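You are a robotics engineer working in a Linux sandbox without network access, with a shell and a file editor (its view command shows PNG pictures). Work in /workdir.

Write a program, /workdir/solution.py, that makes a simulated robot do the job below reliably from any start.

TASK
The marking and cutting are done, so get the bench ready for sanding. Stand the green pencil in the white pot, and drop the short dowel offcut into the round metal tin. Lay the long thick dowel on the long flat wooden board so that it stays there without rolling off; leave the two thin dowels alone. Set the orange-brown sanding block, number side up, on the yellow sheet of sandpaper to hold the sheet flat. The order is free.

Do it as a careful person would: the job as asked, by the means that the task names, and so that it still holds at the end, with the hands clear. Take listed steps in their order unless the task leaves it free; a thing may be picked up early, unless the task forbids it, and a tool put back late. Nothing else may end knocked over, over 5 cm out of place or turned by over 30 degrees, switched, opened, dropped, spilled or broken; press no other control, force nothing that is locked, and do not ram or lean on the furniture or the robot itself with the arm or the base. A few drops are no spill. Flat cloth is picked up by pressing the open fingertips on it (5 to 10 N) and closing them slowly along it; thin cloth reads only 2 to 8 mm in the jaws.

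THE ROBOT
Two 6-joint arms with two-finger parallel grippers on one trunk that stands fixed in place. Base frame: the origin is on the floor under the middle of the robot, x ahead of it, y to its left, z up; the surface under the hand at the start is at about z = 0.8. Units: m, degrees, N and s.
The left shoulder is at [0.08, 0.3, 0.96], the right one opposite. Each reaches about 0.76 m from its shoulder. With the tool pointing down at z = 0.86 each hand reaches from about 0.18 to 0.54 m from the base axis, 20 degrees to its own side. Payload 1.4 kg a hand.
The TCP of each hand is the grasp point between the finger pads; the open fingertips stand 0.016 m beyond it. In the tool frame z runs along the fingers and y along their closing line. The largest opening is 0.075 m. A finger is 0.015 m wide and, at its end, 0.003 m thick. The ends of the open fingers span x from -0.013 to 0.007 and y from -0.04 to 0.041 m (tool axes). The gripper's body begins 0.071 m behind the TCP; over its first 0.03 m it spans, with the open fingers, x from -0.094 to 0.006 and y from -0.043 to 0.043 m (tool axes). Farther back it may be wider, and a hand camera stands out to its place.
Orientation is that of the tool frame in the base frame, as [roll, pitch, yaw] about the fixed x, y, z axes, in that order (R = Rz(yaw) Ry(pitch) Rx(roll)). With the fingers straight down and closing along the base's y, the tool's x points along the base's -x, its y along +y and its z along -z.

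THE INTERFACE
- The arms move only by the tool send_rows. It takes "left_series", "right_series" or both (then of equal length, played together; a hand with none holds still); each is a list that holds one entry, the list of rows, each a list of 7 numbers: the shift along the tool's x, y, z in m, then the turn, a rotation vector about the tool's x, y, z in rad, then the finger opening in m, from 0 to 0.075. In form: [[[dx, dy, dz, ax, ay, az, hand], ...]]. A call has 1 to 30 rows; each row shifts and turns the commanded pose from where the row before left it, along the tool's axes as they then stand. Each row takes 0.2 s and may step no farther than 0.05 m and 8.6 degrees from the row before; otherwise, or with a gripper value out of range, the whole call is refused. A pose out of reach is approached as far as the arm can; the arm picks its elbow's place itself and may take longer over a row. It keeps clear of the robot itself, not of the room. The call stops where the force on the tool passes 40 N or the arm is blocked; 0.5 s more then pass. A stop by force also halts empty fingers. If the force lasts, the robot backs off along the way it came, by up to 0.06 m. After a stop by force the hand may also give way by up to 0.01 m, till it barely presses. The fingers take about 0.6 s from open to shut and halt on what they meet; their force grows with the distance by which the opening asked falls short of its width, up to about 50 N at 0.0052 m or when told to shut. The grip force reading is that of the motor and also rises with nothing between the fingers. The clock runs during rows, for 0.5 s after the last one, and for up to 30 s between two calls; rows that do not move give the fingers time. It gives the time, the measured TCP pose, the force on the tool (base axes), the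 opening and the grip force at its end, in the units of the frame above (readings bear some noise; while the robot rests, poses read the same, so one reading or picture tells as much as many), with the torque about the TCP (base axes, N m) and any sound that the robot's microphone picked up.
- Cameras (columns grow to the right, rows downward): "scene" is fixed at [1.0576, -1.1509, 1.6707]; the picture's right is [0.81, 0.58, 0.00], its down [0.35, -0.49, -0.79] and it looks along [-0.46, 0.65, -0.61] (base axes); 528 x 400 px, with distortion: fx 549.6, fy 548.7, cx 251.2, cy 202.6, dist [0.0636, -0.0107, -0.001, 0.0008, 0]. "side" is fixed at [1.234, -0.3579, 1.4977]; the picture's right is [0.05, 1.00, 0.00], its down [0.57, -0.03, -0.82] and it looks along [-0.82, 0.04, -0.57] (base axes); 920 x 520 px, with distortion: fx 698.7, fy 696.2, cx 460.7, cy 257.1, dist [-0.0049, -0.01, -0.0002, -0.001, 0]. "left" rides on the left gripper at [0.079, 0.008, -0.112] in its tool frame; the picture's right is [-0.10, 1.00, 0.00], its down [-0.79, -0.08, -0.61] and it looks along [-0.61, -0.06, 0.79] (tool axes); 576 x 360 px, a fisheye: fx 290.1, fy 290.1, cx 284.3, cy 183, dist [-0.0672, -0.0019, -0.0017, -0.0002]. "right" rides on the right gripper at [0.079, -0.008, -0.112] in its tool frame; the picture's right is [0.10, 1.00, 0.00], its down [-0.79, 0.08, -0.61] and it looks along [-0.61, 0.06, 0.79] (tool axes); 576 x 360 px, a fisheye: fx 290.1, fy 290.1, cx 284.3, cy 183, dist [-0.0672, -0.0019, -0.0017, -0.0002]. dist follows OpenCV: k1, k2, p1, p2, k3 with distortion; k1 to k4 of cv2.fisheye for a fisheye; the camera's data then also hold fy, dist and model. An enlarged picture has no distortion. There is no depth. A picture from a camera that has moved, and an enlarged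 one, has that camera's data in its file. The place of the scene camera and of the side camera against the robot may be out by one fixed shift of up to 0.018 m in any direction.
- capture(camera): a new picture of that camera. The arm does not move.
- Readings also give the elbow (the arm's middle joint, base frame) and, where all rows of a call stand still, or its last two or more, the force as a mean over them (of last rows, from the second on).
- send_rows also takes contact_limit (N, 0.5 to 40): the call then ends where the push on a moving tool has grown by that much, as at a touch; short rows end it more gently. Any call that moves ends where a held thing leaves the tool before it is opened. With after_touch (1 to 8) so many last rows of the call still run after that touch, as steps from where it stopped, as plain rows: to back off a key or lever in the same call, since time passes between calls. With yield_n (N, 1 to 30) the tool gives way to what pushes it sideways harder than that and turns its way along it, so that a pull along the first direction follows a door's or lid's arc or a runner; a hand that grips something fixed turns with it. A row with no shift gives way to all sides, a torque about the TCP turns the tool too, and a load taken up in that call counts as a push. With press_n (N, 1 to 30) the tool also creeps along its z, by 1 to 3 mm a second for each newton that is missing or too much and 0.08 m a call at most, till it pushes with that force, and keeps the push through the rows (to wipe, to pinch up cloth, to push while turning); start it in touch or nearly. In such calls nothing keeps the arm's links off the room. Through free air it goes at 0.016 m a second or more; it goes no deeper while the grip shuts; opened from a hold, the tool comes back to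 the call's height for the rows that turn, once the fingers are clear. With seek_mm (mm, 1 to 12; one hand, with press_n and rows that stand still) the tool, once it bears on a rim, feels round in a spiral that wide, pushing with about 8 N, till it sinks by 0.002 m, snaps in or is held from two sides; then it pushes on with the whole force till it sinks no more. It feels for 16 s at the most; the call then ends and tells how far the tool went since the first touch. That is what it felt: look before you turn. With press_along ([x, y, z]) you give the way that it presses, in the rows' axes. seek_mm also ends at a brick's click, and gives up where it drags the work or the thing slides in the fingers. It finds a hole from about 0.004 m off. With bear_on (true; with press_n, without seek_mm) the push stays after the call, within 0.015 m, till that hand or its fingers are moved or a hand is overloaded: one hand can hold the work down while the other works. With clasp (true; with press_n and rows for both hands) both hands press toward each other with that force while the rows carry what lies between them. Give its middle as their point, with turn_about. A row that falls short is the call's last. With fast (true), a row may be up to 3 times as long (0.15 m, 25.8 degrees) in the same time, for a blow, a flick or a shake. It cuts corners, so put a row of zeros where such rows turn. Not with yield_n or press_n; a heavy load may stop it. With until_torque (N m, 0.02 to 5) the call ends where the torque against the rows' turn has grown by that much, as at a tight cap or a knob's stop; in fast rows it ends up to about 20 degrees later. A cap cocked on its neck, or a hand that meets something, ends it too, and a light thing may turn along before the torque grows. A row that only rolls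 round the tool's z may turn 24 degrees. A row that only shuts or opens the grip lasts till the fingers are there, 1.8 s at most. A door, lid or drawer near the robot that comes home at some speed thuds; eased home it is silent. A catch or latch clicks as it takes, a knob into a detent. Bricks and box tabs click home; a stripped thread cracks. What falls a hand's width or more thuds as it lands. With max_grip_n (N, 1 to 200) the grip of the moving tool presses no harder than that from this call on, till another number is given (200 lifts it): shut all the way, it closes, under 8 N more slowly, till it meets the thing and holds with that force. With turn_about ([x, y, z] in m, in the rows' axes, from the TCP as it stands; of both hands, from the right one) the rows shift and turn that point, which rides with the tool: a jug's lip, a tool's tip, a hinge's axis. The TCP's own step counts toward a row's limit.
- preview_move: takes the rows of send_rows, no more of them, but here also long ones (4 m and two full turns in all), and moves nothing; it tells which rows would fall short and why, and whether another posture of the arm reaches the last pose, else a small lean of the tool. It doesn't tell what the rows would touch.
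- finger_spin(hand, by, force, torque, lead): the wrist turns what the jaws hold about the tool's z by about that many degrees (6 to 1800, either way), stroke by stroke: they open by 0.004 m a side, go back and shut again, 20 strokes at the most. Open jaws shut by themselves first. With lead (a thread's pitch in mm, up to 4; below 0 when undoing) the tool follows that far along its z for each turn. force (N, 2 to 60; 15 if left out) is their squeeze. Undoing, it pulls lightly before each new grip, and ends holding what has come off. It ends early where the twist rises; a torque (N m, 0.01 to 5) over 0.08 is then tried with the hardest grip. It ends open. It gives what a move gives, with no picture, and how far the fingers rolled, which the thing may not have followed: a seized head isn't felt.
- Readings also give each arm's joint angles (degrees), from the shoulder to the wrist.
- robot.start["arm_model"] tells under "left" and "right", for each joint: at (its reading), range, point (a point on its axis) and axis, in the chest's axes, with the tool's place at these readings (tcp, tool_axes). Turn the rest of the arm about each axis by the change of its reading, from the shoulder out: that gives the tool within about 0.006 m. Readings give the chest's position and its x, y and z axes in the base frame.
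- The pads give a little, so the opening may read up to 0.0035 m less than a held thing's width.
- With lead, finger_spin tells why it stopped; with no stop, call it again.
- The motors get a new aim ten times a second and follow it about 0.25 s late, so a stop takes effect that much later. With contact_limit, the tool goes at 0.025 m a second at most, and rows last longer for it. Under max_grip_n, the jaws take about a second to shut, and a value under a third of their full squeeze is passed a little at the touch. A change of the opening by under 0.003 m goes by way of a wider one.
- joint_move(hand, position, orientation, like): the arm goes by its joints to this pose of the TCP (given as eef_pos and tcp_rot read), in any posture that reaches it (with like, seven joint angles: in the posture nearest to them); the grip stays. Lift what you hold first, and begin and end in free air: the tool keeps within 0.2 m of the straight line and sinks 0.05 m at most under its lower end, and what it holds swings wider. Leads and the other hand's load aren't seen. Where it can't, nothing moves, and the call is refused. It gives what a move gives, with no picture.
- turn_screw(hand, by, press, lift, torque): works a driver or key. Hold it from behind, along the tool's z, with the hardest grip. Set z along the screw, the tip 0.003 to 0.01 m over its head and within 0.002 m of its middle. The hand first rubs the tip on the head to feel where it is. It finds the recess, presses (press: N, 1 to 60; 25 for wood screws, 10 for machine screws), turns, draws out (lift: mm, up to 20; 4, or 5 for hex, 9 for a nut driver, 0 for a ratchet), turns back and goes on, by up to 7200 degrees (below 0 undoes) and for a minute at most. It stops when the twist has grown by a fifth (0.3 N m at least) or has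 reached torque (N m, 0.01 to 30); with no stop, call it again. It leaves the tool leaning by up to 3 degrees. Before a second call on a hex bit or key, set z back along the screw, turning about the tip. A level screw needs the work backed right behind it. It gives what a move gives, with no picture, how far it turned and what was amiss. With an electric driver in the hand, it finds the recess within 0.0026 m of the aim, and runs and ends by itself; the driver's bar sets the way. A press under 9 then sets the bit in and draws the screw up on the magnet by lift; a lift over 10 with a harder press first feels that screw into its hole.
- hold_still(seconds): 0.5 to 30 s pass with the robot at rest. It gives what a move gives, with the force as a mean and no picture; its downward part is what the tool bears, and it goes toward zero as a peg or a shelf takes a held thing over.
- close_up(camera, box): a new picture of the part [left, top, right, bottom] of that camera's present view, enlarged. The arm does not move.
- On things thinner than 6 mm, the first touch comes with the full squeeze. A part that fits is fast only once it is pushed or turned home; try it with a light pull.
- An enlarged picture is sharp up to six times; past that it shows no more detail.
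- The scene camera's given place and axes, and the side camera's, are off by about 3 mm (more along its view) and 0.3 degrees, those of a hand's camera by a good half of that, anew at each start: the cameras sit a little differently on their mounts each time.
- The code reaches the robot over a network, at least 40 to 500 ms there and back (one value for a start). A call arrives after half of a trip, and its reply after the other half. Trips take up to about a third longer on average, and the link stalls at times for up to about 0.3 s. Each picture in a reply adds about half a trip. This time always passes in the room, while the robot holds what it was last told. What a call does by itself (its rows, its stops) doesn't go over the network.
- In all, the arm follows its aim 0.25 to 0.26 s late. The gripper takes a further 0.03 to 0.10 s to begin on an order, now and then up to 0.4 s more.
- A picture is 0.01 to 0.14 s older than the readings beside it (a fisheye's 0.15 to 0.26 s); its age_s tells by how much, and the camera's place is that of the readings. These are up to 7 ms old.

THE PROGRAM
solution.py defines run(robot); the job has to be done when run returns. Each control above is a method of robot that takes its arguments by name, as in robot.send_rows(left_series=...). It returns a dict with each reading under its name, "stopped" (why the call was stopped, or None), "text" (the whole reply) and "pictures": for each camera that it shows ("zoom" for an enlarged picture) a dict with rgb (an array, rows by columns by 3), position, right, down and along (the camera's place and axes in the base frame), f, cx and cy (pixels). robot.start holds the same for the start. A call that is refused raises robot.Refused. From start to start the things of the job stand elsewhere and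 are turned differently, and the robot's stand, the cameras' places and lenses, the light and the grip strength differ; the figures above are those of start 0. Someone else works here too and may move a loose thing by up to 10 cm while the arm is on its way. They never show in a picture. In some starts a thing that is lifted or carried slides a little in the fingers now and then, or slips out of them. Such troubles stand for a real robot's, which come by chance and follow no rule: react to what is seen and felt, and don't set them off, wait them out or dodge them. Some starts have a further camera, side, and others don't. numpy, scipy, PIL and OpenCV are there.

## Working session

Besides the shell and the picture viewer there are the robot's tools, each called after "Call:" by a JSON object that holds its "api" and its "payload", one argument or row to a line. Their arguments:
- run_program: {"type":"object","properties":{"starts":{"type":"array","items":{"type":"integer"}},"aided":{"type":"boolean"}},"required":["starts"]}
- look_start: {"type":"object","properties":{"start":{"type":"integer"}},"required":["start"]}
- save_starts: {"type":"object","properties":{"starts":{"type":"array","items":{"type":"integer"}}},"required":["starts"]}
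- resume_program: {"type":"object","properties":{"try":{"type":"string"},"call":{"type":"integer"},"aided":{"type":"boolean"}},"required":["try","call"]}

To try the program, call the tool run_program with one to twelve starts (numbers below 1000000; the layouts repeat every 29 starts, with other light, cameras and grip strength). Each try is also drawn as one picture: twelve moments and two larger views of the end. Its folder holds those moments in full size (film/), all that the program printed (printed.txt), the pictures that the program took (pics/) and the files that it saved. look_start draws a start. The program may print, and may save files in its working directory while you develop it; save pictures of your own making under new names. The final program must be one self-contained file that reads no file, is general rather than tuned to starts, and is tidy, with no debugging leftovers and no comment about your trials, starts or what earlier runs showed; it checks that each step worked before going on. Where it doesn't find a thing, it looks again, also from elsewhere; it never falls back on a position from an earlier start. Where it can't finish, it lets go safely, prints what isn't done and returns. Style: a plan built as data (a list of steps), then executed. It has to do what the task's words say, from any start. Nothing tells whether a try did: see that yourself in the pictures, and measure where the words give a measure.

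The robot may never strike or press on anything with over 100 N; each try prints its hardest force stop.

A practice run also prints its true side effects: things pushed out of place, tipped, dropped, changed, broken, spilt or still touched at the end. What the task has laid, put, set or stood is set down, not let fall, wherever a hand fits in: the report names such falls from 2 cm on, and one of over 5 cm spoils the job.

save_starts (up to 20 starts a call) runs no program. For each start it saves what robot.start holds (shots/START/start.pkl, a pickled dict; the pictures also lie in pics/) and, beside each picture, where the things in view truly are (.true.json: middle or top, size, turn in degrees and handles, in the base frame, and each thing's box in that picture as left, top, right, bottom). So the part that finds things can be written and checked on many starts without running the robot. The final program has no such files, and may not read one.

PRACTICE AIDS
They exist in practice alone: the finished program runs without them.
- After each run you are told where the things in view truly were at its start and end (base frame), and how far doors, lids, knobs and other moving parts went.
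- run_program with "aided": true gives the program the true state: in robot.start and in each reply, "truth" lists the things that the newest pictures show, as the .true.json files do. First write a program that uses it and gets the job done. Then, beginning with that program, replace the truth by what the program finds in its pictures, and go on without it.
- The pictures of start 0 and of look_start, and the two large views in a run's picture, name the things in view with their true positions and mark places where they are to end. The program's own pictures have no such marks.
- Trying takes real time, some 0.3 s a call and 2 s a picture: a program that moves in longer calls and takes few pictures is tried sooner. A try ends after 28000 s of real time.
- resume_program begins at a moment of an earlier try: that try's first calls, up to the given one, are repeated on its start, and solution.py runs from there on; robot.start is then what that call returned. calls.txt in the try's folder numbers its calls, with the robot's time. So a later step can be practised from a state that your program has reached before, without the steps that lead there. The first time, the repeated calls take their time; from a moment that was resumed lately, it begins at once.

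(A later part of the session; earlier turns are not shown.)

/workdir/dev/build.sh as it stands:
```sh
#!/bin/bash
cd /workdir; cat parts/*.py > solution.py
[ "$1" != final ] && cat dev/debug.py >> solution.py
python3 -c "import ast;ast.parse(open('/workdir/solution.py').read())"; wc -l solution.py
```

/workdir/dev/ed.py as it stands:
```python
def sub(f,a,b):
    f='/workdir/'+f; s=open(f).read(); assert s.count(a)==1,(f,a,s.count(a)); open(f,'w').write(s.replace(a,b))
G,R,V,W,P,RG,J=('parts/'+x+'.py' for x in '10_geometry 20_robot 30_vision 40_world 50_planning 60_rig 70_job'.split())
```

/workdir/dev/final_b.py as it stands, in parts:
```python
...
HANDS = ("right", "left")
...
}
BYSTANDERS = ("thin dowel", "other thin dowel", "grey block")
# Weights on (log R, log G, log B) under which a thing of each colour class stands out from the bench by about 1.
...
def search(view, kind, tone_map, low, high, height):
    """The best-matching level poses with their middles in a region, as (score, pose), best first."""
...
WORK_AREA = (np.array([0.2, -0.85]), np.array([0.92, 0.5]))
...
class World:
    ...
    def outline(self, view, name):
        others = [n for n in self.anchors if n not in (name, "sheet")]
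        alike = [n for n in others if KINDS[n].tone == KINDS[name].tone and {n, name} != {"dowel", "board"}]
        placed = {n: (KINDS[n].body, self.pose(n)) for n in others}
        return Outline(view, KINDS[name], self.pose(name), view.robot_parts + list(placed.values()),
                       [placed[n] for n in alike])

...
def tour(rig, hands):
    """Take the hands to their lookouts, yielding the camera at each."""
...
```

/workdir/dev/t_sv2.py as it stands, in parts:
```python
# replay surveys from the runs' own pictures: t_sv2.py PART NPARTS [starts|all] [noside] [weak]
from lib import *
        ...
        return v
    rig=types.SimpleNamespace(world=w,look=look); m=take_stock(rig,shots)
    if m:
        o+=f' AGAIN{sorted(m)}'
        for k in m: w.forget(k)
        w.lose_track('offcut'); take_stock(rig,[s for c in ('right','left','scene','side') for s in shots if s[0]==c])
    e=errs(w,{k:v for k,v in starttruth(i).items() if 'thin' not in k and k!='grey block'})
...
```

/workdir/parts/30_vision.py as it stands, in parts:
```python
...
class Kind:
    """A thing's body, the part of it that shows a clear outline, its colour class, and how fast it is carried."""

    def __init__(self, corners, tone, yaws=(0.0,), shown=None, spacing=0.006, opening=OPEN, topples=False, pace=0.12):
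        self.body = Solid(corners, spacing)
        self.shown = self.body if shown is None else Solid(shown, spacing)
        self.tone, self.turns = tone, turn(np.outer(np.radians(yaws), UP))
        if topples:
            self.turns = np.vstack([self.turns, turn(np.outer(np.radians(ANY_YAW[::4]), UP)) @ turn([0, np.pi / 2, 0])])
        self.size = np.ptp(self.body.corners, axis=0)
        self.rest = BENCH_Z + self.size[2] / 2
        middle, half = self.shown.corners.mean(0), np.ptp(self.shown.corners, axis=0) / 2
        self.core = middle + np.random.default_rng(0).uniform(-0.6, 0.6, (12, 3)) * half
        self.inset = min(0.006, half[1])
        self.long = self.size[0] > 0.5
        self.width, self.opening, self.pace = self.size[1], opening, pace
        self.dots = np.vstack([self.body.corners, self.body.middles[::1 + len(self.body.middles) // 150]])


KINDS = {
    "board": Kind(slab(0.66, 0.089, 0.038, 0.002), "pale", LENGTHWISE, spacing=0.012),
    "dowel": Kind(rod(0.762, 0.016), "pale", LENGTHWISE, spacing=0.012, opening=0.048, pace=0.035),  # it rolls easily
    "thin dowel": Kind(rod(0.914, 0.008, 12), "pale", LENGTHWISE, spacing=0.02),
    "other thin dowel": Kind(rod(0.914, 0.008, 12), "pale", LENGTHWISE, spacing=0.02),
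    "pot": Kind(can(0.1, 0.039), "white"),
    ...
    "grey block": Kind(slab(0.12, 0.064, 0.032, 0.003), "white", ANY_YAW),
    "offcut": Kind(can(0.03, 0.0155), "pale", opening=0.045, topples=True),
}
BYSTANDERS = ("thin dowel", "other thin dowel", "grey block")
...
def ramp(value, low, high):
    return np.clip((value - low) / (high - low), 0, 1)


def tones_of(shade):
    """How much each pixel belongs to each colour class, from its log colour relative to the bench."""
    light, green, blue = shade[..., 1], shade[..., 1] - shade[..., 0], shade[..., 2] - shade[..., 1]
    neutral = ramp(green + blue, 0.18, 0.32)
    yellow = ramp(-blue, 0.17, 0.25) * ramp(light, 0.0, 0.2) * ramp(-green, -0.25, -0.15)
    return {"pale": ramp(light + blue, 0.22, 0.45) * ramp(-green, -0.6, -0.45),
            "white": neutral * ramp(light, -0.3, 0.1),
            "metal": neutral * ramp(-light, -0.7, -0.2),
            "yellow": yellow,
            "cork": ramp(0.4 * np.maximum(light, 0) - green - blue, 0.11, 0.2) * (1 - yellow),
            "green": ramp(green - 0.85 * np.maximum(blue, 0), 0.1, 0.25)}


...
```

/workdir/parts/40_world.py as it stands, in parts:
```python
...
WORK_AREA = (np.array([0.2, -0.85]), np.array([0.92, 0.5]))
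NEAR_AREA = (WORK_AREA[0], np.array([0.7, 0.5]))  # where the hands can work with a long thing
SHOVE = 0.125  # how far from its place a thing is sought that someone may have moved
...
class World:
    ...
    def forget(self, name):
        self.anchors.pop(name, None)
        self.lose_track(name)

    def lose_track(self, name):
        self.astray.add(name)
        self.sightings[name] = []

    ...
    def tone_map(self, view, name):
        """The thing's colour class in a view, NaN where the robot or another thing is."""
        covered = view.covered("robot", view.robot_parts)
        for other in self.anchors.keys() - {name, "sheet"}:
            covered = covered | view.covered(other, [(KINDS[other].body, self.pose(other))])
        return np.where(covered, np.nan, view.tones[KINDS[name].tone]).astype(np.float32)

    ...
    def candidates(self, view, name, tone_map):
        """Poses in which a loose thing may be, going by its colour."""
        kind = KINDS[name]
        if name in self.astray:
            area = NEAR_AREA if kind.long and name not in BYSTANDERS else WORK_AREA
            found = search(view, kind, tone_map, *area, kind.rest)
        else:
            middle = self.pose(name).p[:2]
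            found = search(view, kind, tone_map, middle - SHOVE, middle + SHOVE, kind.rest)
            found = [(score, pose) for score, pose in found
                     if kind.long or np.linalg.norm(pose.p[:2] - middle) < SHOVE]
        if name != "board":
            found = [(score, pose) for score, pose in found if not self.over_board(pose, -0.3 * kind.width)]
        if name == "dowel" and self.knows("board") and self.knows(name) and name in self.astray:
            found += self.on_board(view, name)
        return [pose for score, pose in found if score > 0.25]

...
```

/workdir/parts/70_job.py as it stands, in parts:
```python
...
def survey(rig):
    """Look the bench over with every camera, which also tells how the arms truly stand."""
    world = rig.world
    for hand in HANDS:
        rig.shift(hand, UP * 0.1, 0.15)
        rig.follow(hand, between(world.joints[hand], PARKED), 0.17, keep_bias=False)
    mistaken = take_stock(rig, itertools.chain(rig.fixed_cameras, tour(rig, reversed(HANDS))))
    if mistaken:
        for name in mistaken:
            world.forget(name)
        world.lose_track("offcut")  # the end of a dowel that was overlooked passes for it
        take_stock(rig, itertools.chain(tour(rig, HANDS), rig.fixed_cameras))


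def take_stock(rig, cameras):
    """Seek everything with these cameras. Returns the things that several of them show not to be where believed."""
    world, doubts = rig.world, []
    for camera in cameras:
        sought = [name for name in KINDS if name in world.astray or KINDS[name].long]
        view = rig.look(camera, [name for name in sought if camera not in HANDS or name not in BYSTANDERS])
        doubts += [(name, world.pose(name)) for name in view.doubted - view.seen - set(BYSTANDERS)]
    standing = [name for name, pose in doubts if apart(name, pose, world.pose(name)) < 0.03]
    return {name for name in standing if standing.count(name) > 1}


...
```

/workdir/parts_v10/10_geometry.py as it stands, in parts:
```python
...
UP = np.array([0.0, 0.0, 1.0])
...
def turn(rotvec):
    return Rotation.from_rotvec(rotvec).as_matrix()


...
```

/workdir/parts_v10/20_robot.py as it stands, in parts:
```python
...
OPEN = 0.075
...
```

```bash
cd /workdir/dev; export OPENBLAS_NUM_THREADS=1; pkill -f t_sv2; cat > e.py <<'E'
from ed import *
sub(V,'''    return {"pale": ramp(light + blue, 0.22, 0.45) * ramp(-green, -0.6, -0.45),
''','''    pale = ramp(light + blue, 0.22, 0.45) * ramp(-green, -0.6, -0.45)
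    return {"pale": pale,
            "warm pale": pale * ramp(-green - blue, -0.47, -0.4),
''')
sub(V,'''    """A thing's body, the part of it that shows a clear outline, its colour class, and how fast it is carried."""

    def __init__(self, corners, tone, yaws=(0.0,), shown=None, spacing=0.006, opening=OPEN, topples=False, pace=0.12):
''','''    """A thing's body, the part of it that shows a clear outline, its colour class, and how fast it is carried.

    It may be sought as a narrower colour class, so that parts of other things do not pass for it."""

    def __init__(self, corners, tone, yaws=(0.0,), shown=None, spacing=0.006, opening=OPEN, topples=False, pace=0.12,
                 sought_as=None):
''')
sub(V,'''        self.tone, self.turns = tone, turn(np.outer(np.radians(yaws), UP))
''','''        self.tone, self.sought_as, self.turns = tone, sought_as or tone, turn(np.outer(np.radians(yaws), UP))
''')
sub(V,'''opening=0.045, topples=True),''','''opening=0.045, topples=True, sought_as="warm pale"),''')
sub(W,'''view.tones[KINDS[name].tone]).astype''','''view.tones[KINDS[name].sought_as]).astype''')
sub(J,'''        for name in mistaken:
            world.forget(name)
        world.lose_track("offcut")  # the end of a dowel that was overlooked passes for it
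''','''        for name in KINDS.keys() - BYSTANDERS:
            if any(KINDS[name].tone == KINDS[other].tone for other in mistaken):
                world.forget(name)
''')
E
python3 e.py; python3 - <<'E'
s=open('t_sv2.py').read()
s=s.replace("""        for k in m: w.forget(k)
        w.lose_track('offcut'); take""","""        for k in KINDS.keys()-BYSTANDERS:
            if any(KINDS[k].tone==KINDS[q].tone for q in m): w.forget(k)
        take""")
open('t_sv2.py','w').write(s)
E
(python3 t_sv2.py 0 1 357 weak noside; python3 t_sv2.py 0 1 357 weak) > a.txt 2>&1 & (python3 t_sv2.py 0 1 357 say; python3 t_sv2.py 0 1 357 noside say) > b.txt 2>&1; wait; cat a.txt b.txt | sed 's/np.float64//g' | cut -c1-200
```

```text
357 6 39s ok  ri:dowel:58 AGAIN['board']
357 7 48s off [12.8  5.2] pen 5 pot 3 off 286!!! tin 1 dow 2 boa 0 blo 1 she 1   AGAIN['board', 'dowel']
scene {'offcut': [([690, -496], (1.06))]} set() astray {'offcut', 'grey block', 'pencil', 'pot', 'tin', 'sheet', 'block'}
side {'offcut': [([640, -509], (1.29))]} set() astray {'offcut', 'grey block', 'pencil', 'pot', 'tin', 'sheet', 'block'}
left {'offcut': []} set() astray {'offcut', 'grey block', 'pot', 'tin'}
left {'offcut': []} set() astray {'offcut', 'grey block', 'pot', 'tin'}
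right {'offcut': []} {'other thin dowel'} astray {'grey block', 'offcut'}
right {'offcut': []} set() astray {'grey block', 'offcut'}
right {'offcut': []} set() astray {'grey block', 'offcut'}
357 7 29s ok 
scene {'offcut': [([690, -496], (1.06))]} set() astray {'pencil', 'pot', 'tin', 'block', 'sheet', 'grey block', 'offcut'}
left {'offcut': []} set() astray {'pot', 'tin', 'block', 'grey block', 'offcut'}
left {'offcut': []} set() astray {'pot', 'tin', 'grey block', 'offcut'}
right {'offcut': []} {'other thin dowel'} astray {'pot', 'tin', 'grey block', 'offcut'}
right {'offcut': []} {'offcut'} astray {'offcut', 'grey block'}
right {'offcut': []} set() astray {'offcut', 'grey block'}
357 6 23s off [11.3  3.4] pen 6 pot 4 off 34!!! tin 2 dow 0 boa 1 blo 1 she 2  
```

```bash
cd /workdir/dev; export OPENBLAS_NUM_THREADS=1; cat > e.py <<'E'
from ed import *
sub(J,'''    if mistaken:
        for name in KINDS.keys() - BYSTANDERS:
            if any(KINDS[name].tone == KINDS[other].tone for other in mistaken):
                world.forget(name)
''','''    if mistaken & {"board", "dowel"}:  # an edge of the one passes for the other
        mistaken |= {"board", "dowel"}
    if mistaken:
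        for name in mistaken:
            world.forget(name)
''')
E
python3 e.py; python3 - <<'E'
s=open('t_sv2.py').read()
s=s.replace("""        for k in KINDS.keys()-BYSTANDERS:
            if any(KINDS[k].tone==KINDS[q].tone for q in m): w.forget(k)
""","""        for k in m|({'board','dowel'} if m&{'board','dowel'} else set()): w.forget(k)
""")
open('t_sv2.py','w').write(s)
E
(nohup python3 t_sv2.py 0 2 > s1.txt 2>&1 &) ; (nohup python3 t_sv2.py 1 2 > s2.txt 2>&1 &) ; sleep 570; cat s1.txt s2.txt | grep -v "s ok *$"; cat s1.txt s2.txt | wc -l
```

```text
207 7 29s off [-2.8 12.4] pen 10!!! pot 1 off 0 tin 0 dow 0 boa 2 blo 1 she 1  
45
```

```bash
cd /workdir/dev; sleep 575; cat s1.txt s2.txt | wc -l
```

```text
93
```

```bash
cd /workdir/dev; for i in $(seq 57); do pgrep -f t_sv2 >/dev/null || break; sleep 10; done; cat s1.txt s2.txt | grep -v "s ok *$"; cat s1.txt s2.txt | wc -l
```

```text
207 7 29s off [-2.8 12.4] pen 10!!! pot 1 off 0 tin 0 dow 0 boa 2 blo 1 she 1  
241 7 21s ok  si:dowel:79
323 7 39s ok  AGAIN['offcut']
365 7 22s off [0.6 8.3] pen 4 pot 2 off 0 tin 1 dow 0 boa 1 blo 13!!! she 0  
116
```

```bash
cd /workdir/dev; export OPENBLAS_NUM_THREADS=1; for i in $(seq 40); do pgrep -f "python3 t_sv2" >/dev/null || break; sleep 10; done; tail -n2 s1.txt s2.txt; cat s1.txt s2.txt | wc -l; python3 t_sv2.py 0 1 323 say | sed 's/np.float64//g' | cut -c1-150
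```

```text
==> s1.txt <==
364 7 30s ok 
366 7 27s ok 

==> s2.txt <==
365 7 22s off [0.6 8.3] pen 4 pot 2 off 0 tin 1 dow 0 boa 1 blo 13!!! she 0  
367 7 24s ok 
116
scene {'offcut': [([528, -342], (1.35)), ([285, 185], (1.15))]} set() astray {'sheet', 'offcut', 'pot', 'other thin dowel', 'grey block', 'block', 'ti
side {'offcut': [([529, -355], (1.24)), ([528, -356], (1.51)), ([271, 142], (1.21))]} set() astray {'grey block', 'block', 'other thin dowel'}
left {'offcut': [([529, -355], (1.24)), ([528, -356], (1.51)), ([271, 142], (1.21))]} set() astray {'grey block', 'other thin dowel'}
left {'offcut': []} {'offcut'} astray {'grey block', 'other thin dowel'}
right {'offcut': []} {'offcut'} astray {'grey block', 'other thin dowel'}
right {'offcut': []} set() astray {'grey block', 'other thin dowel'}
right {'offcut': []} set() astray {'grey block', 'other thin dowel'}
right {'offcut': [([541, -369], (0.86))]} set() astray {'grey block', 'offcut', 'other thin dowel'}
right {'offcut': []} {'offcut'} astray {'grey block', 'offcut', 'other thin dowel'}
right {'offcut': []} set() astray {'grey block', 'offcut', 'other thin dowel'}
left {'offcut': []} set() astray {'grey block', 'offcut', 'other thin dowel'}
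left {'offcut': []} {'offcut'} astray {'grey block', 'offcut', 'other thin dowel'}
scene {'offcut': [([532, -361], (1.36)), ([532, -359], (1.3)), ([272, 128], (1.17)), ([294, 156], (1.11))]} set() astray {'other thin dowel'}
side {'offcut': [([532, -361], (1.36)), ([532, -359], (1.3)), ([272, 128], (1.17)), ([294, 156], (1.11))]} set() astray {'other thin dowel'}
323 7 31s ok  AGAIN['offcut']
```

```bash
cd /workdir/dev; export OPENBLAS_NUM_THREADS=1; cat > e.py <<'E'
from ed import *
sub(J,'''    mistaken = take_stock(rig, itertools.chain(rig.fixed_cameras, tour(rig, reversed(HANDS))))
    if mistaken & {"board", "dowel"}:  # an edge of the one passes for the other
        mistaken |= {"board", "dowel"}
    if mistaken:
        for name in mistaken:
            world.forget(name)
''','''    if not take_stock(rig, itertools.chain(rig.fixed_cameras, tour(rig, reversed(HANDS)))):
        for name in TIMBER:
            world.forget(name)
''')
sub(J,'''    """Seek everything with these cameras. Returns the things that several of them show not to be where believed."""''',
'''    """Seek everything with these cameras. Returns whether they agree on the timber, which glare can pass for."""''')
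sub(J,'''for name in view.doubted - view.seen - set(BYSTANDERS)]''','''for name in TIMBER if name in view.doubted - view.seen]''')
sub(J,'''    return {name for name in standing if standing.count(name) > 1}
''','''    return all(standing.count(name) < 2 for name in TIMBER)
''')
sub(V,'''BYSTANDERS = (''','''TIMBER = ("board", "dowel")
BYSTANDERS = (''')
sub(W,'''            area = NEAR_AREA if kind.long and name not in BYSTANDERS else WORK_AREA
            found = search(view, kind, tone_map, *area, kind.rest)
''','''            found = search(view, kind, tone_map, *(NEAR_AREA if name in TIMBER else WORK_AREA), kind.rest)
''')
sub(W,'''  # where the hands can work with a long thing''','''  # where the hands can work with the timber''')
sub(W,'''{n, name} != {"dowel", "board"}''','''{n, name} != set(TIMBER)''')
E
python3 e.py; python3 - <<'E'
s=open('t_sv2.py').read()
s=s.replace("m=take_stock(rig,shots)","m=set() if take_stock(rig,shots) else set(TIMBER)")
open('t_sv2.py','w').write(s)
E
python3 t_sv2.py 0 1 357 weak; cd ..; dev/build.sh final; cp solution.py dev/final_c.py; awk 'length>120' solution.py | wc -l; diff dev/final_b.py solution.py | grep -c '^[<>]'; cd dev; (nohup python3 t_sv2.py 0 2 noside > n1.txt 2>&1 &)
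```

```text
357 7 33s off [12.4  5.1] pen 6 pot 4 off 302!!! tin 1 dow 1 boa 1 blo 1 she 1   AGAIN['board', 'dowel']
1856 solution.py
0
41
```

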